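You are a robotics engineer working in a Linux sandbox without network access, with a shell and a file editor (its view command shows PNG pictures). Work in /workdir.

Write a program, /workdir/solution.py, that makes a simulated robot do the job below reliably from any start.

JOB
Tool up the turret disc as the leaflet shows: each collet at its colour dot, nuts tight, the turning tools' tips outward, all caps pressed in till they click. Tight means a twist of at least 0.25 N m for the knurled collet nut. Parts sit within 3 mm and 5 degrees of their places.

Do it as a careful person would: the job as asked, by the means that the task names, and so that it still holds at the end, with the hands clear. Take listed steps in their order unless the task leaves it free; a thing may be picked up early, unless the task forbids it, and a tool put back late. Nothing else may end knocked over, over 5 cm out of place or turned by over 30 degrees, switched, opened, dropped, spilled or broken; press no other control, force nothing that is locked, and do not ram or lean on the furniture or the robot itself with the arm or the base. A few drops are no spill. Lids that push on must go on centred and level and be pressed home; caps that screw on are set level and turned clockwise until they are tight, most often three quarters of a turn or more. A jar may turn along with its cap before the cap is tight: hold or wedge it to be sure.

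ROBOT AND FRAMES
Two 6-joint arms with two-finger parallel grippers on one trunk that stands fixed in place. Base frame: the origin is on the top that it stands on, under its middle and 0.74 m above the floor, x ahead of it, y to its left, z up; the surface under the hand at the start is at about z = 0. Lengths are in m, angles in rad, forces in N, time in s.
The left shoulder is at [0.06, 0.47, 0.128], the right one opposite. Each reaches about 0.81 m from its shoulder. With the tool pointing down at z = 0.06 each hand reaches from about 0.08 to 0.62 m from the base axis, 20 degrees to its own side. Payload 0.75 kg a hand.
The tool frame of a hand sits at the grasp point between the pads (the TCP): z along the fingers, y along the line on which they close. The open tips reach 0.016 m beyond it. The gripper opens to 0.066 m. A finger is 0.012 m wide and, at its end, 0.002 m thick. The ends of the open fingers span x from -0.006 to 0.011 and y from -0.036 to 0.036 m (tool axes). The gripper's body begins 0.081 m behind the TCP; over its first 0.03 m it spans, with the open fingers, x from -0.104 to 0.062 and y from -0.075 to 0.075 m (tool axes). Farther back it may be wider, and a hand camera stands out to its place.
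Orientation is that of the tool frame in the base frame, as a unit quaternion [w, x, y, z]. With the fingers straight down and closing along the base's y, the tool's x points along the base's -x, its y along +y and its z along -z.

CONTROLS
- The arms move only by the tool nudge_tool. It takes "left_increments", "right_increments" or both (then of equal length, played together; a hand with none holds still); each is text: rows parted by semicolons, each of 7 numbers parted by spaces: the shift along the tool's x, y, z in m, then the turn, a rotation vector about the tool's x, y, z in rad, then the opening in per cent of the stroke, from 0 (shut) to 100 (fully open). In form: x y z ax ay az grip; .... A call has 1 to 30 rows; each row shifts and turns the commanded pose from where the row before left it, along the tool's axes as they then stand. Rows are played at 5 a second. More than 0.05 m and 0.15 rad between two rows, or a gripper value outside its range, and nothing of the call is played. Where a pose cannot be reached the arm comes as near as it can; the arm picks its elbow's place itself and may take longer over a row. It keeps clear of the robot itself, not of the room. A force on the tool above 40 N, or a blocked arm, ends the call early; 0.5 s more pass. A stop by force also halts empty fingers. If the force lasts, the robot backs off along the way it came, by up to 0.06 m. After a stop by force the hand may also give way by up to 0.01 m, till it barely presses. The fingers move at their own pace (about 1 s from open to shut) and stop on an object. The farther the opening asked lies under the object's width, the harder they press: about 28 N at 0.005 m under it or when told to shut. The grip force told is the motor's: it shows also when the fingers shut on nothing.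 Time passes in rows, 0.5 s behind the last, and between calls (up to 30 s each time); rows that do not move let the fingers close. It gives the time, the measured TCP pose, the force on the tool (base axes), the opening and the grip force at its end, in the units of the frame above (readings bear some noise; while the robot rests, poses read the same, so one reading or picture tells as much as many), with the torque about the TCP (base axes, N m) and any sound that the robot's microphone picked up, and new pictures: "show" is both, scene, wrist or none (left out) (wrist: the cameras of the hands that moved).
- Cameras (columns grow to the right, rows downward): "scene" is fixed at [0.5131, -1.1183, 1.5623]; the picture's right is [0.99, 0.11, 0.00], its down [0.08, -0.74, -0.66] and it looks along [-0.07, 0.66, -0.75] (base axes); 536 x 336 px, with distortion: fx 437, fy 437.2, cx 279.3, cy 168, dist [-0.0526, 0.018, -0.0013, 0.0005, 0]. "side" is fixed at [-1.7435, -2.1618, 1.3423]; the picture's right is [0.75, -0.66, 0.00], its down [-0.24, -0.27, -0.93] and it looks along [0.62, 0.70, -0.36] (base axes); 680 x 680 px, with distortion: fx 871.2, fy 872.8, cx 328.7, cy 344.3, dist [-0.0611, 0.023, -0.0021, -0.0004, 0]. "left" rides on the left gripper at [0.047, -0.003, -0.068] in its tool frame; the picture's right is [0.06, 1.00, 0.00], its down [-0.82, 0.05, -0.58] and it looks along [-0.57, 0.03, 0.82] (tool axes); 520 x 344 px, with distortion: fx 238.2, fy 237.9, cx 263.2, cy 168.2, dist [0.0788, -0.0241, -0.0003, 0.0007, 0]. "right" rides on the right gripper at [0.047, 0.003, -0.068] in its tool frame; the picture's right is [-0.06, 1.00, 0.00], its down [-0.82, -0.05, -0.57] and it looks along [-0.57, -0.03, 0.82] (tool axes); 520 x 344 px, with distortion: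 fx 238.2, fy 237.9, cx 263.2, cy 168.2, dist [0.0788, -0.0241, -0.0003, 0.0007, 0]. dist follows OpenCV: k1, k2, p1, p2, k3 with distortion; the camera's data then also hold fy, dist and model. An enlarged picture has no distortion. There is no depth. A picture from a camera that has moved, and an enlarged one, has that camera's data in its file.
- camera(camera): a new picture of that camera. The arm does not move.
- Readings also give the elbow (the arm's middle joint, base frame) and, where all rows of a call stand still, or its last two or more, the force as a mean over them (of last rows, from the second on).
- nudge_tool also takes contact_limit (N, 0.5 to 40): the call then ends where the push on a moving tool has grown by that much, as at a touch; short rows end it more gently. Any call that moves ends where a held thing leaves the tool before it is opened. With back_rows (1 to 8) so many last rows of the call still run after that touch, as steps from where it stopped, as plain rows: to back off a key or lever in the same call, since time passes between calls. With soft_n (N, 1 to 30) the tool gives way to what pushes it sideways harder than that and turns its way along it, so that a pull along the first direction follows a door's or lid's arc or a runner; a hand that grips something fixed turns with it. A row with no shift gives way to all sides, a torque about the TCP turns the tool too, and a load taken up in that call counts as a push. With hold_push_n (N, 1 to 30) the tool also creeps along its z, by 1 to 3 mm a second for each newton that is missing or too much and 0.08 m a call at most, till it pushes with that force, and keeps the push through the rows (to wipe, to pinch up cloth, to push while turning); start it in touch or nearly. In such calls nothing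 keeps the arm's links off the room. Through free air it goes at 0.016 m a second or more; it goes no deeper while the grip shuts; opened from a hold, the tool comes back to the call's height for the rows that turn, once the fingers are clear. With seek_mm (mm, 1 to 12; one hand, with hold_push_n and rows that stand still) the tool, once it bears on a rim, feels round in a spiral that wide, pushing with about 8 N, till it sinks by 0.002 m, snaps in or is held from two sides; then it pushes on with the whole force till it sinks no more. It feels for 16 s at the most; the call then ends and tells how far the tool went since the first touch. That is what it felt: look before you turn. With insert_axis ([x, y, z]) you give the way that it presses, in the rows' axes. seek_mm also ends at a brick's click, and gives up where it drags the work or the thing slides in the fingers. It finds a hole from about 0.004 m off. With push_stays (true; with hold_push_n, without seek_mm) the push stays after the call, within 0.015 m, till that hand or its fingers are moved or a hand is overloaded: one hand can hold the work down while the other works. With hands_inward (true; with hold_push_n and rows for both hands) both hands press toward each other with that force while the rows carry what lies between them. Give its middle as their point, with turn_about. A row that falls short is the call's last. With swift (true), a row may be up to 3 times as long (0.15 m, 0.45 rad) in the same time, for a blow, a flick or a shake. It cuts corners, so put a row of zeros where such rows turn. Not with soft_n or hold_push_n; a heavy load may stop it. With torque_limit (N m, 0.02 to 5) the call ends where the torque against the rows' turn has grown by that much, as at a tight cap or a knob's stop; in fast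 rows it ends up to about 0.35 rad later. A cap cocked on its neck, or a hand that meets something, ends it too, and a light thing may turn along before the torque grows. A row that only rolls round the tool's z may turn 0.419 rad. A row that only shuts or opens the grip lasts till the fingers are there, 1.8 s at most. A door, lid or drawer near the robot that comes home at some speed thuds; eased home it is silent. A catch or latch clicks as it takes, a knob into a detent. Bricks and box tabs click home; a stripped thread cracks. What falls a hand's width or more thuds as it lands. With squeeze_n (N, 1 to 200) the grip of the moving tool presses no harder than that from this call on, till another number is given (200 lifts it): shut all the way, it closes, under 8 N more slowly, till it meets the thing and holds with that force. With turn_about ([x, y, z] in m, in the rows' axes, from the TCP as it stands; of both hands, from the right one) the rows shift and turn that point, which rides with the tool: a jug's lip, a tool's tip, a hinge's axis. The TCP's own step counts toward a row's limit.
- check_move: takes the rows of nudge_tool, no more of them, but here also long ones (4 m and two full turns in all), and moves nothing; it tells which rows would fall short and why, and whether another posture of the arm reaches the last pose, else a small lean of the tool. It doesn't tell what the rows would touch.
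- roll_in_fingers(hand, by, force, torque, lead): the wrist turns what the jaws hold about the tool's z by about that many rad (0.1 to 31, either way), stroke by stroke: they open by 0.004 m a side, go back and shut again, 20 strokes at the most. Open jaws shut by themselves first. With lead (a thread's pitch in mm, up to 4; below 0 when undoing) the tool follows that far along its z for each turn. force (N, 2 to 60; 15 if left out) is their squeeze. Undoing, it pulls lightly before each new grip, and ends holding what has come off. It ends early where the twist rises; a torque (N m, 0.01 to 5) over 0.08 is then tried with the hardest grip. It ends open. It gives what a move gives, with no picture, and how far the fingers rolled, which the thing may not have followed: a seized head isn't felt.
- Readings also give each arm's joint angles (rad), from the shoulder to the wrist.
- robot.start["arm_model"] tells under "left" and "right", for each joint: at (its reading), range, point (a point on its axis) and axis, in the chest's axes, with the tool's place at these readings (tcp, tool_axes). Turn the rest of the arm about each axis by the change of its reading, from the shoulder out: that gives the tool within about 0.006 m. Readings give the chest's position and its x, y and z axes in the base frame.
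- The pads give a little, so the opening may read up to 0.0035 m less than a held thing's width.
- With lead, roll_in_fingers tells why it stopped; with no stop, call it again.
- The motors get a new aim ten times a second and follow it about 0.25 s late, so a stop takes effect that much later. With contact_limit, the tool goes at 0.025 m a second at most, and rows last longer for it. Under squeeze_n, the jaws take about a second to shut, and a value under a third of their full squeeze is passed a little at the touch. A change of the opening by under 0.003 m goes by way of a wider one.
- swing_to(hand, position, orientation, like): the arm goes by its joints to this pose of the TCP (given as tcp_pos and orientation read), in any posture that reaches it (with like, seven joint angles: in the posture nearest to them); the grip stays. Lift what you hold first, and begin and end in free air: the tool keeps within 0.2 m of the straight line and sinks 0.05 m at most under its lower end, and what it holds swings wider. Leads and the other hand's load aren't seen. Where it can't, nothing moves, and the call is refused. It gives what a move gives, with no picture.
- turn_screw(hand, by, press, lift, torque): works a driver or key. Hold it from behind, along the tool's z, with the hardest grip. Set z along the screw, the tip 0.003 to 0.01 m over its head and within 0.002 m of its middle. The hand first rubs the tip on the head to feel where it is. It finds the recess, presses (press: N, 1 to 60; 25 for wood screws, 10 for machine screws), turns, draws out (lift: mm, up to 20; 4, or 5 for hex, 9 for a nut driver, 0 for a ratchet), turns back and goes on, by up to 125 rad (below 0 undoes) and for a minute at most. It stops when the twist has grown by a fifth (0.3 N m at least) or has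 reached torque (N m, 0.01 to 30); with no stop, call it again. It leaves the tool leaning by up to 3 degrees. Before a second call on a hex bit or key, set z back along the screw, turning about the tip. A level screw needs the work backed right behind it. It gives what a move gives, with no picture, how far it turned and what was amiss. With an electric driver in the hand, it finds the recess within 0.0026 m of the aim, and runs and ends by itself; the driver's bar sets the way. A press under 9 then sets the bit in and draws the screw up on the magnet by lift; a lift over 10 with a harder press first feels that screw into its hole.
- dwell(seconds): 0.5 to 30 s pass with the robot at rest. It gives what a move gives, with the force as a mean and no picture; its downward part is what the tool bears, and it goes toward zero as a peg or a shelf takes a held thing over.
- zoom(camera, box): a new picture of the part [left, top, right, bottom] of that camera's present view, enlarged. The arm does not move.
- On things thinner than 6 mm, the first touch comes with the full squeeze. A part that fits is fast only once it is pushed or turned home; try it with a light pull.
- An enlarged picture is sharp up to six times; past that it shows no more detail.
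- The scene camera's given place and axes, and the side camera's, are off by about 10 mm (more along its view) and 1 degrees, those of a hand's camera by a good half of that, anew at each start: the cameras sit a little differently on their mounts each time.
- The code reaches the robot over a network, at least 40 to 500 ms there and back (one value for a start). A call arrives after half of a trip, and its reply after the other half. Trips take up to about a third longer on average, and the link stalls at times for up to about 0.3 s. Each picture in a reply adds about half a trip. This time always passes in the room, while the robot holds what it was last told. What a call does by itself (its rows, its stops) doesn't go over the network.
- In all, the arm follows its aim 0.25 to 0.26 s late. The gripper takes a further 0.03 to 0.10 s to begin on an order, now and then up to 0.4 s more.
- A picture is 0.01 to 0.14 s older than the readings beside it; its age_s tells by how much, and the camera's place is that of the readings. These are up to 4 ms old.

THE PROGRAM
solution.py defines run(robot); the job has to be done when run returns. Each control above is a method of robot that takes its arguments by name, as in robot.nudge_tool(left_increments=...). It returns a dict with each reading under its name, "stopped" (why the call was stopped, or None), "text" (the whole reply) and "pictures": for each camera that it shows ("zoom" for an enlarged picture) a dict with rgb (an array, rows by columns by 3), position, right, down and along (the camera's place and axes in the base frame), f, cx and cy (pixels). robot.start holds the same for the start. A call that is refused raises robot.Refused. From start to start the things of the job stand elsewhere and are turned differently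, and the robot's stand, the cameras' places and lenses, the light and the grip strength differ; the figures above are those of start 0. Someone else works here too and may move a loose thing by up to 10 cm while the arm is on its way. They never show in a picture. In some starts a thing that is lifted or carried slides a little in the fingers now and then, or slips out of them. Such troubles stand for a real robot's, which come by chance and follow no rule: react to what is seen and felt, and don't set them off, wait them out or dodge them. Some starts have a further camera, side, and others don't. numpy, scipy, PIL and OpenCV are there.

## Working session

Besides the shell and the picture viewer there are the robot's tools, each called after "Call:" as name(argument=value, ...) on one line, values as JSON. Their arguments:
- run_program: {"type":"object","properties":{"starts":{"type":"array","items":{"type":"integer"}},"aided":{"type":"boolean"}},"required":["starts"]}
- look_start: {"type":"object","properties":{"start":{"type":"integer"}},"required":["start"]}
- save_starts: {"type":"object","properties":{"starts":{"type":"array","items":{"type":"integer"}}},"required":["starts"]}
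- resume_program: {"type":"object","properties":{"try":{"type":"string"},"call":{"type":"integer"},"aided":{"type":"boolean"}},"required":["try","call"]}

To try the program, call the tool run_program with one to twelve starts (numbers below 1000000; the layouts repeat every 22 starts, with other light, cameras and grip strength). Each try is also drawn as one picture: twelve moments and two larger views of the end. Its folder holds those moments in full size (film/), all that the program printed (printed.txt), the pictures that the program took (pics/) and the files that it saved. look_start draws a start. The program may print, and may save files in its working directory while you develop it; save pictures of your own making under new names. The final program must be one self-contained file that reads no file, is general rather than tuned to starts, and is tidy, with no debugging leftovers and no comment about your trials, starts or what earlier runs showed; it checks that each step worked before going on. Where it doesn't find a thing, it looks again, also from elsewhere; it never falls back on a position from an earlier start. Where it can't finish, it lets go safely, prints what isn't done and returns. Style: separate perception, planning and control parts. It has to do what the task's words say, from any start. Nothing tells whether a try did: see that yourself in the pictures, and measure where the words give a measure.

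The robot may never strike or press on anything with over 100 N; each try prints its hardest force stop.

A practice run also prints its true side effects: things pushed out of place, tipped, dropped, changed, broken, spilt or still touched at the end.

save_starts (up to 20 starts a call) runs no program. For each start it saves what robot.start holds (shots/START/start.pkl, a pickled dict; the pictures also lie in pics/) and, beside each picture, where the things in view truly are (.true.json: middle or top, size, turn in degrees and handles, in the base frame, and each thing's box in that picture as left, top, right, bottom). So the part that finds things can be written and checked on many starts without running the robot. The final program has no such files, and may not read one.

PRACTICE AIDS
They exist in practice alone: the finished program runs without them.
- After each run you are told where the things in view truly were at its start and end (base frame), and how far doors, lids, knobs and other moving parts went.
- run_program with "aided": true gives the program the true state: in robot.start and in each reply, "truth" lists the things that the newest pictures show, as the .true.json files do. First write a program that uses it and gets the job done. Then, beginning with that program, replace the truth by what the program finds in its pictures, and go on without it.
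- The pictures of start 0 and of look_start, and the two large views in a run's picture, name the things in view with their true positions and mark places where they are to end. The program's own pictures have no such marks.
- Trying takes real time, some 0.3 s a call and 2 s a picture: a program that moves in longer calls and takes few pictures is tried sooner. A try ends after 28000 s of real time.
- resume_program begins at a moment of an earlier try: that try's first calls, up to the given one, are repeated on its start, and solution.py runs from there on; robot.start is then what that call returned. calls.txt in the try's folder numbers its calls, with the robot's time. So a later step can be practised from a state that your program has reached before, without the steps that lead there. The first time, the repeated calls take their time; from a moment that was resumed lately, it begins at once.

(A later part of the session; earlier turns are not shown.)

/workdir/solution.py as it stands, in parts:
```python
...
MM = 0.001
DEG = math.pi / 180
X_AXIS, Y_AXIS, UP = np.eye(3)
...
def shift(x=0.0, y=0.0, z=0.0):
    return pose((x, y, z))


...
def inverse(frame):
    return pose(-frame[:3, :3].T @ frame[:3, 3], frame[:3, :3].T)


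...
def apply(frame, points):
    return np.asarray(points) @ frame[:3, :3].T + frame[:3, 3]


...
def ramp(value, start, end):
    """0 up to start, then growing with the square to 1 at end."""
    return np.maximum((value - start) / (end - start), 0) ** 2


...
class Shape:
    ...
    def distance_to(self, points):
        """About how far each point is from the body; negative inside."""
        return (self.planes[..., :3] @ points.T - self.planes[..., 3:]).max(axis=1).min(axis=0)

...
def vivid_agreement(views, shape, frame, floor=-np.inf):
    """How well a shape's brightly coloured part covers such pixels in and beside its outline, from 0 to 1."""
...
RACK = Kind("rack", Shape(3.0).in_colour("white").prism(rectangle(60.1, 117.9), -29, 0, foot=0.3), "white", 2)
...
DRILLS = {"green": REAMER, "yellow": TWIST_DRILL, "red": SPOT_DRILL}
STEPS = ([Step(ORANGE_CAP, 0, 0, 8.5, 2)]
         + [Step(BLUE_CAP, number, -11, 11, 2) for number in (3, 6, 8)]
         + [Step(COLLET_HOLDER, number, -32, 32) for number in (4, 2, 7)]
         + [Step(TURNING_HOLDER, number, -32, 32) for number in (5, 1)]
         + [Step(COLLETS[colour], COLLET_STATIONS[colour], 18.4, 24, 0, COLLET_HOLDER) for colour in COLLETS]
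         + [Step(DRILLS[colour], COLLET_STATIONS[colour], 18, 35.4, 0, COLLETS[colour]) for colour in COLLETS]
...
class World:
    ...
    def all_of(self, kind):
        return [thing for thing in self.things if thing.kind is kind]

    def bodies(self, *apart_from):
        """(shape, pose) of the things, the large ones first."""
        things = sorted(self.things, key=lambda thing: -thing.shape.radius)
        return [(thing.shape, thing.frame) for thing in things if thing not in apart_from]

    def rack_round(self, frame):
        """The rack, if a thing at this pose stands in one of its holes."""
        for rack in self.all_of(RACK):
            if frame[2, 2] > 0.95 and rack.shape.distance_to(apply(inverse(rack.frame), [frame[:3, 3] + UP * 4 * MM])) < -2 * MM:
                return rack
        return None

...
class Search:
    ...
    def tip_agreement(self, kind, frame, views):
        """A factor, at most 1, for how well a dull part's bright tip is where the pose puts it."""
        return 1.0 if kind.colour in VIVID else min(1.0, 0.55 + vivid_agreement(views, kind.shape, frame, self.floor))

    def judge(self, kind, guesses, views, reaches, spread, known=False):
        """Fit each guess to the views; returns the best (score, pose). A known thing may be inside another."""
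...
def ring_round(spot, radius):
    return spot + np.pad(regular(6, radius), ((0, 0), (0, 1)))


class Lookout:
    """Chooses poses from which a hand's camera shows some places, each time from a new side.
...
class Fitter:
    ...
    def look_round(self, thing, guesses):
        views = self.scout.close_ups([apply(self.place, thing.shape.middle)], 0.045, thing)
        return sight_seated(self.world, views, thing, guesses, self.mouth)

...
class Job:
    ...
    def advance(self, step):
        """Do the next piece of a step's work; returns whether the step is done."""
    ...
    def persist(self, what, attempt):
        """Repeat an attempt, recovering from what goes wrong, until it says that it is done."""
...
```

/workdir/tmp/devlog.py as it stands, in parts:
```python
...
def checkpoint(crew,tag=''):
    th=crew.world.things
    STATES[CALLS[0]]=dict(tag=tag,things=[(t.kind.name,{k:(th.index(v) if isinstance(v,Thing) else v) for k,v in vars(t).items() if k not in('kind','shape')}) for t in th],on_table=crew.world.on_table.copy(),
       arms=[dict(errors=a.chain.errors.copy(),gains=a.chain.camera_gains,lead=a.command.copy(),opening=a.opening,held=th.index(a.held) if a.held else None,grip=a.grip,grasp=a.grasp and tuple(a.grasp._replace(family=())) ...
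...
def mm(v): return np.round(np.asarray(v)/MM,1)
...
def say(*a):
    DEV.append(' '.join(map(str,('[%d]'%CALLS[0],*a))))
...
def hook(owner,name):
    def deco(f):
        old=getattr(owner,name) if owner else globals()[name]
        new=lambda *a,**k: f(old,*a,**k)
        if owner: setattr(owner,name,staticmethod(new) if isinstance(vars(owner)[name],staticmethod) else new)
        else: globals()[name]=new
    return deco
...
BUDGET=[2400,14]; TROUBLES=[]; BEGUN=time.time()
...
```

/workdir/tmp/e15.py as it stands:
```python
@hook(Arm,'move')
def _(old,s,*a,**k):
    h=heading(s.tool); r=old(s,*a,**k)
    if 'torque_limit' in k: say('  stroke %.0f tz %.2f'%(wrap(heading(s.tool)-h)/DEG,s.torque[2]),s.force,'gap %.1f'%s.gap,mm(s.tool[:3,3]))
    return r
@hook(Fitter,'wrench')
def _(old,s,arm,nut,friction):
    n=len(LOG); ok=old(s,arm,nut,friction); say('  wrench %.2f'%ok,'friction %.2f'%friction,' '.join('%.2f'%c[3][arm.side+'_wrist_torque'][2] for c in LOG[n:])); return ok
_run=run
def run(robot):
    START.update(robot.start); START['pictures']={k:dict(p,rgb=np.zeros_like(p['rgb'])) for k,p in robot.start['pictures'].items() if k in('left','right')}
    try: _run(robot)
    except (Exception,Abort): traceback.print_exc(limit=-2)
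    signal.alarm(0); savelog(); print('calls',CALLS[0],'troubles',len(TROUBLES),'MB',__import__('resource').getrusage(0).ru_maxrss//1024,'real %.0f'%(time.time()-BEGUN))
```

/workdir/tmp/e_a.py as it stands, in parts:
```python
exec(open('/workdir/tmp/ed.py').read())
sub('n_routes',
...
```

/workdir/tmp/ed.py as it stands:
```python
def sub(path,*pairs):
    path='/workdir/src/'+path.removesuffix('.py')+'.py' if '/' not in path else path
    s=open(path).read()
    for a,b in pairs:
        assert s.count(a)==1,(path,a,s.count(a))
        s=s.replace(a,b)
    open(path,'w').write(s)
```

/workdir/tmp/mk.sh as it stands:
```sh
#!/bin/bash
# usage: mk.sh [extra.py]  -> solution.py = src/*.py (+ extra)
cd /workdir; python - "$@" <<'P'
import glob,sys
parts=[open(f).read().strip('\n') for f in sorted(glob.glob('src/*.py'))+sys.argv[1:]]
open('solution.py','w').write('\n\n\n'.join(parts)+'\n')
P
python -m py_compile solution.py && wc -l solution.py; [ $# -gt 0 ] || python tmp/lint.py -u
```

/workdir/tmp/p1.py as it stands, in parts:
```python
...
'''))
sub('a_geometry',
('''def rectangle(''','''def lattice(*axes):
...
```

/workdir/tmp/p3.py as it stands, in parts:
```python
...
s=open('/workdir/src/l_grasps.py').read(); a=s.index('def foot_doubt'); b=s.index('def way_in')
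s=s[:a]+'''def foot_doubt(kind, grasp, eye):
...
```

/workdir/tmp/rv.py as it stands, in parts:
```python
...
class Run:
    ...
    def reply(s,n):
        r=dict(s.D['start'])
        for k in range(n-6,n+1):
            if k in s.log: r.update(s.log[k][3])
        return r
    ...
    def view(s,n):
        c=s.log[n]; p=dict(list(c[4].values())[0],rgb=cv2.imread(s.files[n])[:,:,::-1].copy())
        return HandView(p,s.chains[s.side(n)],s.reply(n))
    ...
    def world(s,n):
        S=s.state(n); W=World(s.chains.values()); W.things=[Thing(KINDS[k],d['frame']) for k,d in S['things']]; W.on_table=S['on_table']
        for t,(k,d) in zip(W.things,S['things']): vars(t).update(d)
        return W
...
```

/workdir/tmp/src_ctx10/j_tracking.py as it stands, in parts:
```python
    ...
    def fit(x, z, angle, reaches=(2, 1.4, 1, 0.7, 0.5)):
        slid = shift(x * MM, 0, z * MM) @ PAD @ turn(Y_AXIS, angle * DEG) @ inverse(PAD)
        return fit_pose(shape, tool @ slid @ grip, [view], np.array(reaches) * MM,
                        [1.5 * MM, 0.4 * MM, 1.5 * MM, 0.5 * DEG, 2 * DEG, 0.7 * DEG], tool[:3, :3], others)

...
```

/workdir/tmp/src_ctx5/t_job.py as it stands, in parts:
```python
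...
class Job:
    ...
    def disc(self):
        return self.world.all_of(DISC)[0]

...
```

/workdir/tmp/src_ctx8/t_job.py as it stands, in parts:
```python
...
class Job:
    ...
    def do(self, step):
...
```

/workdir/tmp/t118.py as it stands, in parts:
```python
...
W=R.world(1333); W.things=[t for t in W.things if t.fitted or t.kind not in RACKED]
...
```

View /workdir/tmp/v.png

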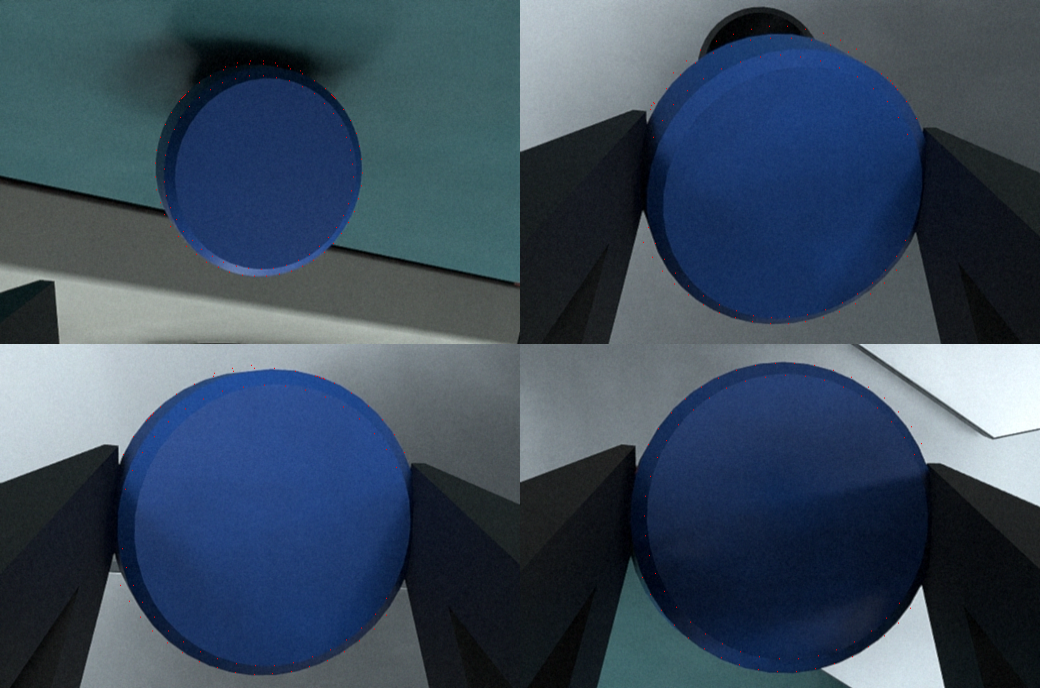

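```bash
cd /workdir && tmp/mk.sh; sed -n 1,48p solution.py; grep -n "# " solution.py | grep -v "=====" | cut -c1-150; grep -n "print(\|open(\|pickle\|truth\|import " solution.py; awk '{ if (length($0)>130) c++ } END {print c+0, "lines over 130"}' solution.py
```

```text
3020 solution.py
unused local lathe ring
unused local planes most
unused local edge_evidence direction
unused local edge_evidence quality
unused local hand_shape side
unused local solve size
unused local seeds bodies
unused local seeds strays
unused local find before
unused local sight_seated search
unused local sight_seated spread
unused local grasps_of cost
unused local working_poses stations
unused local meeting_places turns
unused local options frame
unused local picks slants
unused local indirect search
unused local by_air hold
unused local meeting frames
unused local choose_part leeway
unused local plan_stroke grasp
unused local send opening
unused local share nearest
unused local look_again held
unused local look_again stale
unknown attrs: ['neighbors']
unused: ['__str__']
import copy
import itertools
import math
from collections import Counter
from functools import cached_property, lru_cache
from typing import NamedTuple

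import cv2
import numpy as np
from scipy.optimize import linear_sum_assignment
from scipy.spatial import ConvexHull
from scipy.spatial.transform import Rotation

MM = 0.001
DEG = math.pi / 180
X_AXIS, Y_AXIS, UP = np.eye(3)
POINTING_DOWN = np.diag([-1.0, 1, -1, 1])


# =============================================================================
# Geometry
# =============================================================================

def unit(v):
    v = np.asarray(v, float)
    return v / np.maximum(np.linalg.norm(v, axis=-1, keepdims=True), 1e-12)


def rot(vector):
    """Rotation matrix of a rotation vector."""
    return cv2.Rodrigues(np.asarray(vector, float))[0]


def rotvec(matrix):
    return Rotation.from_matrix(matrix).as_rotvec()


def pose(position=(0, 0, 0), axes=np.eye(3)):
    frame = np.eye(4)
    frame[:3, :3] = axes
    frame[:3, 3] = position
    return frame


def shift(x=0.0, y=0.0, z=0.0):
    return pose((x, y, z))


21:# Geometry
159:        self.edges = np.zeros((0, 13))   # point, tangent, the two faces' normals, weight
160:        self.cones = []                  # round faces, whose outline depends on the view
300:# Geometry: the arms
306:    # Joint offsets, joint sag per N m, then the camera's shift and turn on its mount.
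425:# Perception: pictures and edge fitting
639:    both, either = 6.0, 6.0   # in square millimetres
671:# The job's things (sizes in millimetres, each part from its foot up)
873:# The rack has one row of holes for the collets and one for the tools: where a thing's foot is in each.
919:        self.support = support           # share of the visible edges that were found
920:        self.seen = seen                 # how many edge points were in view
921:        self.information = information   # on a twist in the body's own frame
962:# Perception: calibration of the arms and their cameras
1020:# Perception: what is where
1028:        self.fitted = False   # whether it is in its place on the disc
1042:        self.setbacks = []   # tool poses at which the present step has gone wrong
1043:        self.handled = set()   # the kinds of thing that a hand has taken up
1133:        self.floor = floor   # the level below which what is sought is hidden
1385:# Perception: keeping track of a part in close views
1459:# Planning: clearance and paths
1565:# Planning: grasps
1576:    family: tuple = ()   # the same for grasps that come from the same direction
1577:    held: bool = False   # whether a hand has the part so just now
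1808:# Planning: where to look from
1895:# Planning: how a part gets to its place
1908:HOVER = 24    # how many millimetres above its seat's mouth a part is held while the seat is looked at
1909:RUN_UP = 0.032   # a straight way of this length takes up the joints' play
2123:# Planning: turning a nut
2157:# Control: one arm
2204:    TOUCH = 4.5   # a force that tells a touch from the joints' friction
2209:        self.command = self.joints   # the joint angles that the motors aim at, less the arm's sag
2212:        self.held = None    # the thing in the fingers
2213:        self.grasp = None   # how it was meant to be held
2214:        self.grip = None    # its pose in the tool's frame
2215:        self.sure = False   # whether that pose was plainly seen
2370:        self.lowest = VANTAGE_HEIGHT - 0.035   # travel stays this high till the table's things are known
2407:# Control: looking about
2415:        self.eyes = []       # where the present search has looked from
2416:        self.overview = []   # the wide views that the survey starts from
2557:# Control: taking, passing on and letting go
2679:# Control: seating the parts
2685:    # Where each attempt aims, in millimetres off the seat as it is seen: along the fingers' width, and their stroke.
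2697:        self.mouth = -np.inf if step.over else self.place[2, 3] + step.entry * MM   # the part is hidden below this
2905:# The job
2916:        self.holds = []   # what the hands are trying just now
1:import copy
2:import itertools
3:import math
4:from collections import Counter
5:from functools import cached_property, lru_cache
6:from typing import NamedTuple
8:import cv2
9:import numpy as np
10:from scipy.optimize import linear_sum_assignment
11:from scipy.spatial import ConvexHull
12:from scipy.spatial.transform import Rotation
2986:                print(f"{what}: {trouble}")
3015:        print(f"Stopped: {reason}")
3019:        print(f"Stopped: {reason}")
3020:    print("Not done: " + "; ".join(map(str, job.to_do)) if job.to_do else "The disc is tooled up.")
5 lines over 130
```

```bash
cd /workdir && cat src/p_arm.py
```

```text
# =============================================================================
# Control: one arm
# =============================================================================

class Trouble(Exception):
    """A step did not go as it should; spot is where things may no longer be as they were seen."""

    def __init__(self, message, spot=None):
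        super().__init__(message)
        self.spot = spot


class GiveUp(Exception):
    """The job cannot be finished."""


def rows_through(poses):
    """Steps along the tool's own axes that lead through the poses, none of them too long for a row."""
    steps = []
    for a, b in zip(poses, poses[1:]):
        whole = untwist(inverse(a) @ b)
        count = math.ceil(max(np.linalg.norm(whole[:3]) / 0.048, np.linalg.norm(whole[3:]) / 0.145, 1))
        steps += [untwist(inverse(blend(a, b, k / count)) @ blend(a, b, (k + 1) / count)) for k in range(count)]
    return steps


class Link:
    """The robot, and its latest reply."""

    def __init__(self, robot):
        self.robot = robot
        self.reply = robot.start
        self.snaps = 0

    def call(self, control, **arguments):
        try:
            reply = getattr(self.robot, control)(**arguments)
        except self.robot.Refused as refusal:
            raise Trouble(f"{control} was refused: {refusal}") from refusal
        if "out of reach" in reply["text"] and not reply["stopped"]:
            reply = {**reply, "stopped": "a pose was out of reach"}
        self.reply = {**self.reply, **reply}
        self.snaps += "snap" in str(reply.get("heard"))
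        return reply


class Arm:
    STROKE = 66.0
    TOUCH = 4.5   # a force that tells a touch from the joints' friction

    def __init__(self, link, side):
        self.link, self.side = link, side
        self.chain = Chain(link.reply, side)
        self.command = self.joints   # the joint angles that the motors aim at, less the arm's sag
        self.opening = self.STROKE
        self.lens = HandView(link.reply["pictures"][side], self.chain, link.reply)
        self.held = None    # the thing in the fingers
        self.grasp = None   # how it was meant to be held
        self.grip = None    # its pose in the tool's frame
        self.sure = False   # whether that pose was plainly seen

    @property
    def reading(self):
        return self.chain.read_tool(self.link.reply)

    @property
    def joints(self):
        return self.chain.joints_for(self.reading)

    @property
    def tool(self):
        """Where the tool truly is."""
        return self.chain.true_tool(self.reading)

    @property
    def idle_command(self):
        """The command, as far as the joints' play accounts for it."""
        play = self.chain.play(self.joints)
        return self.joints + np.clip(self.command - self.joints, -play, play)

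    @property
    def push(self):
        """How much farther than that the command lies beyond the tool."""
        return (self.chain.links(self.command)[2] - self.chain.links(self.idle_command)[2])[:3, 3]

    @property
    def gap(self):
        return self.link.reply[self.side + "_finger_gap"] / MM

    @property
    def force(self):
        return np.array(self.link.reply[self.side + "_wrist_force"])

    @property
    def torque(self):
        return np.array(self.link.reply[self.side + "_wrist_torque"])

    def moving_bodies(self):
        hand = (hand_shape(round(self.gap)), np.eye(4))
        return [hand, (self.held.shape, self.grip)] if self.held else [hand]

    def send(self, steps, **options):
        """Play steps of the tool, each along its own axes; returns the last reply."""
        opening = min(100.0, 100 * self.opening / self.STROKE)
        rows = [" ".join(f"{value:.6f}" for value in (*step, opening)) for step in steps]
        for first in range(0, len(rows), 30):
            last = first + 30 >= len(rows)
            arguments = {**options, "show": options.get("show", "none") if last else "none"}
            reply = self.link.call("nudge_tool", **{self.side + "_increments": ";".join(rows[first:first + 30])}, **arguments)
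            if reply["stopped"]:
                self.command = self.joints
                break
        if self.held:
            self.held.frame = self.tool @ self.grip
            if self.gap < self.grasp.width - 6 or "left the tool" in (reply["stopped"] or ""):
                thing, self.held = self.held, None
                thing.frame = shift(z=-thing.frame[2, 3]) @ thing.frame
                raise Trouble(f"the {thing.kind.name} slipped from the {self.side} hand", thing.middle)
        return reply

    def rest(self, rows=1, **options):
        return self.send([np.zeros(6)] * rows, **options)

    def set_opening(self, opening, **options):
        self.opening = opening
        return self.rest(**options)

    def move(self, waypoints, straight=False, speed=0.2, near=False, **options):
        """Go through true tool poses, by straight lines or by the joints, allowing for the joints' play.

        What the arm falls short by is put down to its sag, unless it is near things that it may touch.
        """
        chain = self.chain
        before, lead, steps = self.joints, self.idle_command - self.joints, []
        for waypoint in waypoints:
            goal = chain.allowed(chain.joints_for(chain.reading_for(waypoint)))
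            swing, play = np.abs(goal - before), chain.play(goal)
            way = np.sign(goal - before) * (swing > 0.12 * play)
            lead = np.where(way != 0, way * np.clip(np.maximum(way * lead, 0.4 * swing), 0.3 * play, play), lead)
            steps += self.steps_between(self.command, before + lead, goal + lead, straight, speed)
            if waypoint is not waypoints[-1]:
                steps.append(np.zeros(6))
            before, self.command = goal, goal + lead
        reply = self.send(steps, **options)
        if not near and not reply["stopped"]:
            self.command = np.where(swing > 0.05, self.joints + lead, self.idle_command)
        return reply

    def steps_between(self, command, a, b, straight, speed):
        """Rows that take the command, which is now near the joint angles a, from there to b."""
        start, end = self.chain.links(a)[2], self.chain.links(b)[2]
        turning = max(0.55 * np.abs(b - a).max(), np.linalg.norm(rotvec(start[:3, :3].T @ end[:3, :3])))
        heavy = self.held is not None and self.held.kind in HOLDERS
        caution = min(4, 1 + ramp(self.chain.stretch(np.array([start, end])).max(), 0.93 - 0.04 * heavy, 0.96 - 0.04 * heavy))
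        count = max(1, math.ceil(caution * max(turning / 0.089, np.linalg.norm((end - start)[:3, 3]) / speed * 5)))
        times = np.linspace(0, 1, count + 1)[1:]
        shares = times - 0.6 * np.sin(2 * math.pi * times) / (2 * math.pi)
        poses = [blend(start, end, share) if straight else self.chain.links(a + (b - a) * share)[2] for share in shares]
        return rows_through([self.chain.links(command)[2]] + poses)

    def steer(self, motion):
        """Move the command by a motion given in the base frame; returns whether nothing stopped the arm."""
        command = self.chain.links(self.command)[2]
        self.command = self.chain.joints_for(motion @ command)
        return not self.send(rows_through([command, motion @ command]))["stopped"]

    def nudge(self, offset):
        return self.steer(shift(*offset))

    def held_back(self, way, give):
        """Whether something keeps the tool from following its command along a way, by more than give."""
        return self.push @ way > give + (0 if self.force @ way < -self.TOUCH else 0.01)

    def relax(self):
        """Take off whatever push the arm exerts."""
        if np.linalg.norm(self.push) > 1.5 * MM:
            self.nudge(-self.push)

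    def glide(self, target, way, point=(0, 0, 0), step=0.012, give=5 * MM, guided=False):
        """Go along a line till a point that rides with the tool is level with its place in the target pose.

        Each step also mends the point's error across the line, unless the tool is left to whatever guides it.
        Returns False, with the push taken off, where something holds the tool back by more than give.
        """
        error = apply(target, point) - apply(self.tool, point)
        for _ in range(math.ceil(error @ way / step) + 8):
            short = error @ way
            if short < 0.5 * MM:
                break
            free = self.nudge((error - way * short) * (not guided) + way * min(step, short + 0.5 * MM))
            error = apply(target, point) - apply(self.tool, point)
            if not free or self.held_back(way, give):
                self.relax()
                break
        return error @ way < 2.5 * MM

    def view(self):
        reply = self.link.call("camera", camera=self.side)
        return HandView(reply["pictures"][self.side], self.chain, self.link.reply)

    def zoom(self, points, most=6.0):
        """An enlarged view that holds the points."""
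        pixels = self.lens.project(apply(inverse(self.tool @ self.chain.true_mount()), points))
        reply = self.link.call("zoom", camera=self.side, box=self.lens.box_round(pixels, most))
        return HandView(reply["pictures"]["zoom"], self.chain, self.link.reply)


class Crew:
    """Both arms, moving among the things of the world and keeping out of each other's way."""

    def __init__(self, robot):
        self.link = Link(robot)
        self.arms = [Arm(self.link, side) for side in ("left", "right")]
        self.world = World([arm.chain for arm in self.arms])
        self.lowest = VANTAGE_HEIGHT - 0.035   # travel stays this high till the table's things are known

    def other(self, arm):
        return self.arms[1 - self.arms.index(arm)]

    def arm_for(self, hold):
        return next(arm for arm in self.arms if arm.chain is hold.chain)

    def path(self, arm, goal):
        other = self.other(arm)
        bodies = self.world.bodies(arm.held) + [(hand_shape(round(other.gap)), other.tool)]
        return plan_path(arm.chain, Obstacles(bodies), arm.moving_bodies(), arm.tool, goal, self.lowest)

    def travel(self, arm, goal):
        """Move an arm to a pose, round the things and the other hand."""
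        path = self.path(arm, goal)
        if path is None:
            raise Trouble(f"the {arm.side} arm has no clear way")
        reply = arm.move(path)
        if reply["stopped"]:
            raise Trouble(f"the {arm.side} arm was stopped on its way: {reply['stopped']}", arm.tool[:3, 3])

    def park(self, arm):
        if np.linalg.norm(arm.tool[:3, 3] - vantage(arm.chain, 0.2)[:3, 3]) > 0.03:
            self.travel(arm, vantage(arm.chain, 0.2))

    def go(self, arm, goal):
        """Move an arm to a pose, with the other one out of the way."""
        other = self.other(arm)
        if (other.tool[1, 3] - goal[1, 3]) * np.sign(other.chain.shoulder[1]) < 0.4 or abs(other.tool[1, 3]) < 0.3:
            if self.path(other, vantage(other.chain, 0.2)) is None:
                self.park(arm)
            self.park(other)
        self.travel(arm, goal)
```

```bash
cd /workdir && sed -n 1,66p tmp/devlog.py | cut -c1-230; sed -n 208,242p src/d_catalogue.py; awk 'length($0)>128 {print FILENAME": "FNR": "$0}' src/*.py
```

```text
import pickle, time, traceback, base64, zlib, os
np.set_printoptions(precision=1, suppress=True, linewidth=200)
LOG=[]; CALLS=[0]; STATES={}; START={}
KINDS={k.name:k for k in [DISC,PLATE,RACK,LEAFLET,MAST,ARM_BASE,*PARTS]}
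_call=Link.call
def _logged(self, control, **a):
    r=_call(self, control, **a); CALLS[0]+=1
    LOG.append((CALLS[0],control,a,{k:v for k,v in r.items() if k!='pictures'},{k:{n:x for n,x in p.items() if n!='rgb'} for k,p in r.get('pictures',{}).items()}))
    return r
Link.call=_logged
FITS=[]
def checkpoint(crew,tag=''):
    th=crew.world.things
    STATES[CALLS[0]]=dict(tag=tag,things=[(t.kind.name,{k:(th.index(v) if isinstance(v,Thing) else v) for k,v in vars(t).items() if k not in('kind','shape')}) for t in th],on_table=crew.world.on_table.copy(),
       arms=[dict(errors=a.chain.errors.copy(),gains=a.chain.camera_gains,lead=a.command.copy(),opening=a.opening,held=th.index(a.held) if a.held else None,grip=a.grip,grasp=a.grasp and tuple(a.grasp._replace(family=()))) for a in
def savelog(name='log.pkl'): open('dev.txt','w').write('\n'.join(DEV)+'\n'); pickle.dump(dict(start=START,log=LOG,states=STATES,fits=FITS),open(name,'wb'))
class _Start:
    def __init__(s,start): s.start=start
def make_crew(robot):
    if 'RESUME' not in globals():
        START.update(robot.start); START['pictures']={k:dict(p,rgb=np.zeros_like(p['rgb'])) for k,p in robot.start['pictures'].items() if k in('left','right')}
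        return Crew(robot),False
    start,n,S=pickle.loads(zlib.decompress(base64.b64decode(RESUME))); START.update(start); CALLS[0]=n
    crew=Crew(_Start(start)); crew.link.robot=robot; crew.link.reply={**start,**S['reply'],**robot.start}; crew.lowest=TRAVEL_HEIGHT
    crew.world.things=th=[Thing(KINDS[n],d['frame']) for n,d in S['things']]; crew.world.on_table=S['on_table']
    for t,(n,d) in zip(th,S['things']):
        vars(t).update(d)
    for a,d in zip(crew.arms,S['arms']):
        a.chain.errors=d['errors']; a.chain.camera_gains=d['gains']; a.chain.calibrated=True; a.lens.relocate(); a.command=d['lead']; a.opening=d['opening']; a.grip=d['grip']; a.grasp=d.get('grasp') and Grasp(*d['grasp']); a.held=
    return crew,True
def note(view,things,tag):
    im=view.rgb[:,:,::-1].copy()
    for k,(shape,F) in enumerate(things):
        _,px,_,_=outline_in(view,shape,inverse(view.frame)@F)
        for u,v in px: cv2.circle(im,(int(round(u)),int(round(v))),0,[(0,0,255),(0,255,255),(255,0,255)][k%3],-1)
    cv2.imwrite('n%04d_%s.png'%(CALLS[0],tag),im)
def said(r): return ' / '.join(l for l in r['text'].split('\n') if not l.startswith(('left_','right_','chest','t:','left joints','right joints')))

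def mm(v): return np.round(np.asarray(v)/MM,1)
def tw(T): v=untwist(T); return np.r_[v[:3]/MM,v[3:]/DEG].round(1)
DEV=[]
def say(*a):
    DEV.append(' '.join(map(str,('[%d]'%CALLS[0],*a))))
def desc(h):
    if h.chain is None: return '-'
    G=h.grasp.frame; return '%s p%d h%.0f w%d c%.1f o%d'%(h.chain.side[0],angle_between(G[:3,2],-UP)/DEG*(1 if G[2,0]>=0 else -1),apply(G,(PAD_X,0,TIP_Z))[2]*1000,h.grasp.width,h.cost,h.opening)
def hook(owner,name):
    def deco(f):
        old=getattr(owner,name) if owner else globals()[name]
        new=lambda *a,**k: f(old,*a,**k)
        if owner: setattr(owner,name,staticmethod(new) if isinstance(vars(owner)[name],staticmethod) else new)
        else: globals()[name]=new
    return deco
@hook(None,'sight_resting')
def _(old,world,view,thing):
    sc,F=old(world,view,thing); note(view,[(thing.shape,F)],'pre'); FITS.append((CALLS[0],'pre',F,thing.kind.name)); say(' pre %.2f'%sc,mm(apply(F,thing.shape.middle)-thing.middle)); return sc,F
@hook(None,'sight_held')
def _(old,views,shape,grip):
    sc,g=f=old(views,shape,grip); view=views[-1]; F=view.frame@inverse(view.chain.true_mount())@g; note(view,[(shape,F)],'held')
    FITS.append((CALLS[0],'held',F)); say(' held %.2f'%sc,mm(apply(g,shape.middle)-apply(grip,shape.middle)),rotvec(g[:3,:3]@grip[:3,:3].T)/DEG); return f
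@hook(None,'sight_fixed')
def _(old,world,view,thing,frame,reach):
    f=old(world,view,thing,frame,reach); note(view,[(thing.shape,f.frame)]+[(t.shape,t.frame) for t in world.things if t.frame[2,3]>.06 and t.kind in PARTS and not t.fitted],'seat')
    say(' seat %s %.2f/%d'%(thing.kind.name,f.support,f.seen),mm(apply(f.frame,thing.shape.middle)-apply(frame,thing.shape.middle))); return f
@hook(None,'sight_offered')
def _(old,view,thing,*a):
RACKED = [kind for row, _ in RACK_ROWS for kind in row]


class Step(NamedTuple):
    """One part's fitting: its station (0: the middle), and its foot's height above the disc there.

    entry is how far it is let in, and proud how much of that is left when its own weight has done its part;
    over is how far before that it is already passing round something.
    """
    kind: Kind
    number: int
    height: float
    entry: float
    proud: float = 0.0
    seat: Kind = DISC
    over: float = 0.0

    @property
    def place(self):
        return station(self.number, height=self.height) if self.number else shift(z=self.height * MM)

    def __str__(self):
        return f"the {self.kind.name} " + (f"at station {self.number}" if self.number else "in the middle")


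DRILLS = {"green": REAMER, "yellow": TWIST_DRILL, "red": SPOT_DRILL}
STEPS = ([Step(ORANGE_CAP, 0, 0, 8.5, 2)]
         + [Step(BLUE_CAP, number, -11, 11, 2) for number in (3, 6, 8)]
         + [Step(COLLET_HOLDER, number, -32, 32) for number in (4, 2, 7)]
         + [Step(TURNING_HOLDER, number, -32, 32) for number in (5, 1)]
         + [Step(COLLETS[colour], COLLET_STATIONS[colour], 18.4, 24, 0, COLLET_HOLDER) for colour in COLLETS]
         + [Step(DRILLS[colour], COLLET_STATIONS[colour], 18, 35.4, 0, COLLETS[colour]) for colour in COLLETS]
         + [Step(NUT, number, 31, 17, 5.5, COLLET_HOLDER, 49) for number in (7, 4, 2)]
         + [Step(FACING_TOOL, 1, 18, 24, 0, TURNING_HOLDER), Step(THREADING_TOOL, 5, 18, 24, 0, TURNING_HOLDER)])
PARTS = [step.kind for step in STEPS]
src/g_world.py: 43:             if frame[2, 2] > 0.95 and rack.shape.distance_to(apply(inverse(rack.frame), [frame[:3, 3] + UP * 4 * MM])) < -2 * MM:
src/h_search.py: 144:             return self.judge(kind, guesses, views, (20, 12, 8, 5, 3), [20 * MM, 20 * MM, 0.3 * MM, 0.05 * DEG, 0.05 * DEG, 10 * DEG])
src/h_search.py: 169:         guesses = [frame for _, frame in sorted(guesses, key=lambda guess: -guess[0] * self.tip_agreement(kind, guess[1], views))[:3]]
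src/i_survey.py: 51:                 fit = fit_pose(DISC.shape, self.disc.frame, [view], np.array([10, 7, 5, 3, 2, 1.4]) * MM, [0.01] * 3 + [0.03] * 3)
src/j_tracking.py: 49:     best = max(fits, key=lambda fit: fit.seen * (fit.support - 0.33) + 15 * len(views) * vivid_agreement(views, shape, fit.frame)
src/l_grasps.py: 152:         costs[downward] = (np.max(strains, axis=0) + ramp(swings, 0.45, 0.9) + np.where(swings > 0.9 + 0.2 * self.leeway, np.inf, 0)
src/m_lookout.py: 59:         self.merits /= 1 + np.exp(-np.square((self.eyes[:, None] - np.reshape(stale, (-1, 3))) / 0.06).sum(axis=2)).sum(axis=1)[:, None]
src/n_routes.py: 162:         return order[np.unique((np.linspace(0, 1, most, endpoint=False) ** 2 * len(order)).astype(int))] if len(order) > most else order
src/s_fitter.py: 173:         score, thing.frame = self.look_round(thing, [shift(z=z * MM) @ self.place for z in np.arange(step.proud, step.entry, 4)])
```

```bash
cd /workdir && sed -n 66,140p tmp/devlog.py | grep -n -i -A9 "watchdog\|alarm\|class Abort\|TROUBLES" | cut -c1-220 | head -50; sed -n 38,47p src/g_world.py; sed -n 49,53p src/i_survey.py; sed -n 56,60p src/m_lookout.py
```

```text
19:class Abort(BaseException): pass
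20:BUDGET=[2400,14]; TROUBLES=[]; BEGUN=time.time()
21-import signal
22:def _alarm(*a): raise Abort('no call for long')
23:signal.signal(signal.SIGALRM,_alarm); signal.alarm(400)
24-@hook(Job,'recover')
25-def _(old,s,trouble):
26:    TROUBLES.append(trouble); say('TROUBLE',trouble); checkpoint(s.crew,'trouble')
27:    if len(TROUBLES)>BUDGET[1]: raise Abort()
28-    return old(s,trouble)
29-@hook(Link,'call')
30-def _(old,s,control,**a):
31-    if len(LOG)>BUDGET[0] or time.time()-BEGUN>6000: raise Abort()
32:    signal.alarm(400)
33-    r=old(s,control,**a)
34-    if r.get('heard') or r.get('stopped'): say('   ',r.get('heard') or '',(r.get('stopped') or '')[:70])
35-    return r
36-TRACE=[]
37-@hook(Arm,'send')
38-def _(old,s,*a,**k):
39-    r=old(s,*a,**k)
40-    if s.held: TRACE.append((s.held.frame.copy(),s.force[2]))
41-    return r
        return [(thing.shape, thing.frame) for thing in things if thing not in apart_from]

    def rack_round(self, frame):
        """The rack, if a thing at this pose stands in one of its holes."""
        for rack in self.all_of(RACK):
            if frame[2, 2] > 0.95 and rack.shape.distance_to(apply(inverse(rack.frame), [frame[:3, 3] + UP * 4 * MM])) < -2 * MM:
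                return rack
        return None

    def has_room(self, shape, frame, *apart_from):
        for view in views:
            if view not in self.used:
                fit = fit_pose(DISC.shape, self.disc.frame, [view], np.array([10, 7, 5, 3, 2, 1.4]) * MM, [0.01] * 3 + [0.03] * 3)
                if fit.support > 0.45 and fit.seen > 120:
                    self.calibration.add(view, self.disc, fit)
        self.rays = unit(offsets)
        self.merits = (shown.reshape(len(self.tools), len(self.places), -1).all(axis=2) * self.rays[..., 2] ** 2
                       * (0.33 / np.linalg.norm(offsets, axis=-1)) ** 2)
        self.merits /= 1 + np.exp(-np.square((self.eyes[:, None] - np.reshape(stale, (-1, 3))) / 0.06).sum(axis=2)).sum(axis=1)[:, None]
        self.wanted = np.ones(len(self.places))
```

```bash
cd /workdir && python - <<'E'
exec(open('tmp/ed.py').read())
sub('a_geometry',("import copy\n",'''"""Tool up the turret disc as the leaflet shows, with two arms and their hand cameras.

Perception fits edge models of the things to the pictures, and learns each arm's errors from the disc.
Planning chooses viewpoints, grasps and paths, and a change of grasp where one will not do.
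Control moves the arms, checks every step by sight, force or sound, and looks again when one goes wrong.

Poses are 4 x 4 matrices in the base frame, in metres and radians; shapes and openings are in millimetres.
"""

import copy
'''))
sub('g_world',("""        for rack in self.all_of(RACK):
            if frame[2, 2] > 0.95 and rack.shape.distance_to(apply(inverse(rack.frame), [frame[:3, 3] + UP * 4 * MM])) < -2 * MM:
""","""        foot = [frame[:3, 3] + UP * 4 * MM]
        for rack in self.all_of(RACK):
            if frame[2, 2] > 0.95 and rack.shape.distance_to(apply(inverse(rack.frame), foot)) < -2 * MM:
"""))
sub('h_search',("""            return self.judge(kind, guesses, views, (20, 12, 8, 5, 3), [20 * MM, 20 * MM, 0.3 * MM, 0.05 * DEG, 0.05 * DEG, 10 * DEG])
""","""            spread = [20 * MM, 20 * MM, 0.3 * MM, 0.05 * DEG, 0.05 * DEG, 10 * DEG]
            return self.judge(kind, guesses, views, (20, 12, 8, 5, 3), spread)
"""),("""        guesses = [frame for _, frame in sorted(guesses, key=lambda guess: -guess[0] * self.tip_agreement(kind, guess[1], views))[:3]]
""","""        guesses.sort(key=lambda guess: -guess[0] * self.tip_agreement(kind, guess[1], views))
        guesses = [frame for _, frame in guesses[:3]]
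"""))
sub('i_survey',("""np.array([10, 7, 5, 3, 2, 1.4]) * MM, [0.01] * 3 + [0.03] * 3)
                if fit.support > 0.45""","""np.array([10, 7, 5, 3, 2, 1.4]) * MM,
                               [0.01] * 3 + [0.03] * 3)
                if fit.support > 0.45"""))
sub('j_tracking',("""fit.seen * (fit.support - 0.33) + 15 * len(views) * vivid_agreement(views, shape, fit.frame)
""","""fit.seen * (fit.support - 0.33)
               + 15 * len(views) * vivid_agreement(views, shape, fit.frame)
"""))
sub('l_grasps',("""ramp(swings, 0.45, 0.9) + np.where(swings > 0.9 + 0.2 * self.leeway, np.inf, 0)
""","""ramp(swings, 0.45, 0.9)
                           + np.where(swings > 0.9 + 0.2 * self.leeway, np.inf, 0)
"""))
sub('m_lookout',("""        self.merits /= 1 + np.exp(-np.square((self.eyes[:, None] - np.reshape(stale, (-1, 3))) / 0.06).sum(axis=2)).sum(axis=1)[:, None]
""","""        apart = np.linalg.norm(self.eyes[:, None] - np.reshape(stale, (-1, 3)), axis=2)
        self.merits /= 1 + np.exp(-(apart / 0.06) ** 2).sum(axis=1)[:, None]
"""))
sub('n_routes',("""        return order[np.unique((np.linspace(0, 1, most, endpoint=False) ** 2 * len(order)).astype(int))] if len(order) > most else order
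""","""        ranks = np.linspace(0, 1, most, endpoint=False) ** 2 * len(order)
        return order[np.unique(ranks.astype(int))] if len(order) > most else order
"""))
sub('s_fitter',("""        score, thing.frame = self.look_round(thing, [shift(z=z * MM) @ self.place for z in np.arange(step.proud, step.entry, 4)])
""","""        guesses = [shift(z=height * MM) @ self.place for height in np.arange(step.proud, step.entry, 4)]
        score, thing.frame = self.look_round(thing, guesses)
"""))
E
cat > tmp/drop.py <<'E'
BUDGET[:]=[3600,45]; DROP=dict(due=set(),now=None); Job.ATTEMPTS=10
@hook(Arm,'send')
def _(old,s,steps,**k):
    if s.held and len(steps)>=12 and DROP['now'] in DROP['due'] and 'torque_limit' not in k:
        DROP['due'].discard(DROP['now']); n=int(len(steps)*DROP['rng'].uniform(0.15,0.85))
        old(s,steps[:n]); thing,s.held=s.held,None
        say('DROP',thing.kind.name,mm(thing.middle)); print('DROP',thing.kind.name,mm(thing.middle).round())
        s.opening=min(66,s.gap+10); old(s,[np.zeros(6)]); s.opening=0; s.held=thing; s.command=s.joints
        return old(s,[np.zeros(6)])
    return old(s,steps,**k)
@hook(Job,'work')
def _(old,s):
    seed=int(abs(sum(s.crew.link.reply['left_tcp_pos'])+3*sum(s.crew.link.reply['right_tcp_pos']))*1e4); DROP['rng']=rng=np.random.default_rng(seed)
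    DROP['due']={STEPS[i] for i in (rng.integers(0,4),rng.integers(4,9),rng.integers(9,12),rng.integers(12,15),rng.integers(15,18),rng.integers(18,20))}
    s.persist("the survey", s.scout.survey)
    while s.to_do:
        DROP['now']=step=s.to_do[0]
        try: s.persist(step, lambda: s.advance(step))
        except GiveUp as e:
            print('GAVE UP',step,e); say('GAVE UP',e); checkpoint(s.crew,'gaveup'); DROP['now']=None; s.persist('clear', s.withdraw)
            s.to_do[1:]=[x for x in s.to_do[1:] if x.number!=step.number or step.kind in DRILLS.values()]
        del s.to_do[0]
E
tmp/mk.sh | grep -v "unused local\|neighbors\|__str__"; cp solution.py tmp/final_candidate.py; tmp/mk.sh tmp/devlog.py tmp/e15.py tmp/drop.py; python - <<'E'
exec(open('/workdir/tmp/rv.py').read())
R=Run('042_start171'); W=R.world(130); V=R.view(min(R.files))
for st in ([],[np.array([.3,.1,.3])]):
    L=Lookout(V,np.array([ring_round(np.array([.3,.1,.05]),.05)]),W.bodies(),st); print(L.merits.max())
print(hash(STEPS[0])!=0, W.rack_round(shift(*W.all_of(RACK)[0].middle)) is not None)
E
```

```text
3038 solution.py
3197 solution.py
0.9000572182180445
0.8717103977905241
Traceback (most recent call last):
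  File "<stdin>", line 5, in <module>
IndexError: list index out of range
```

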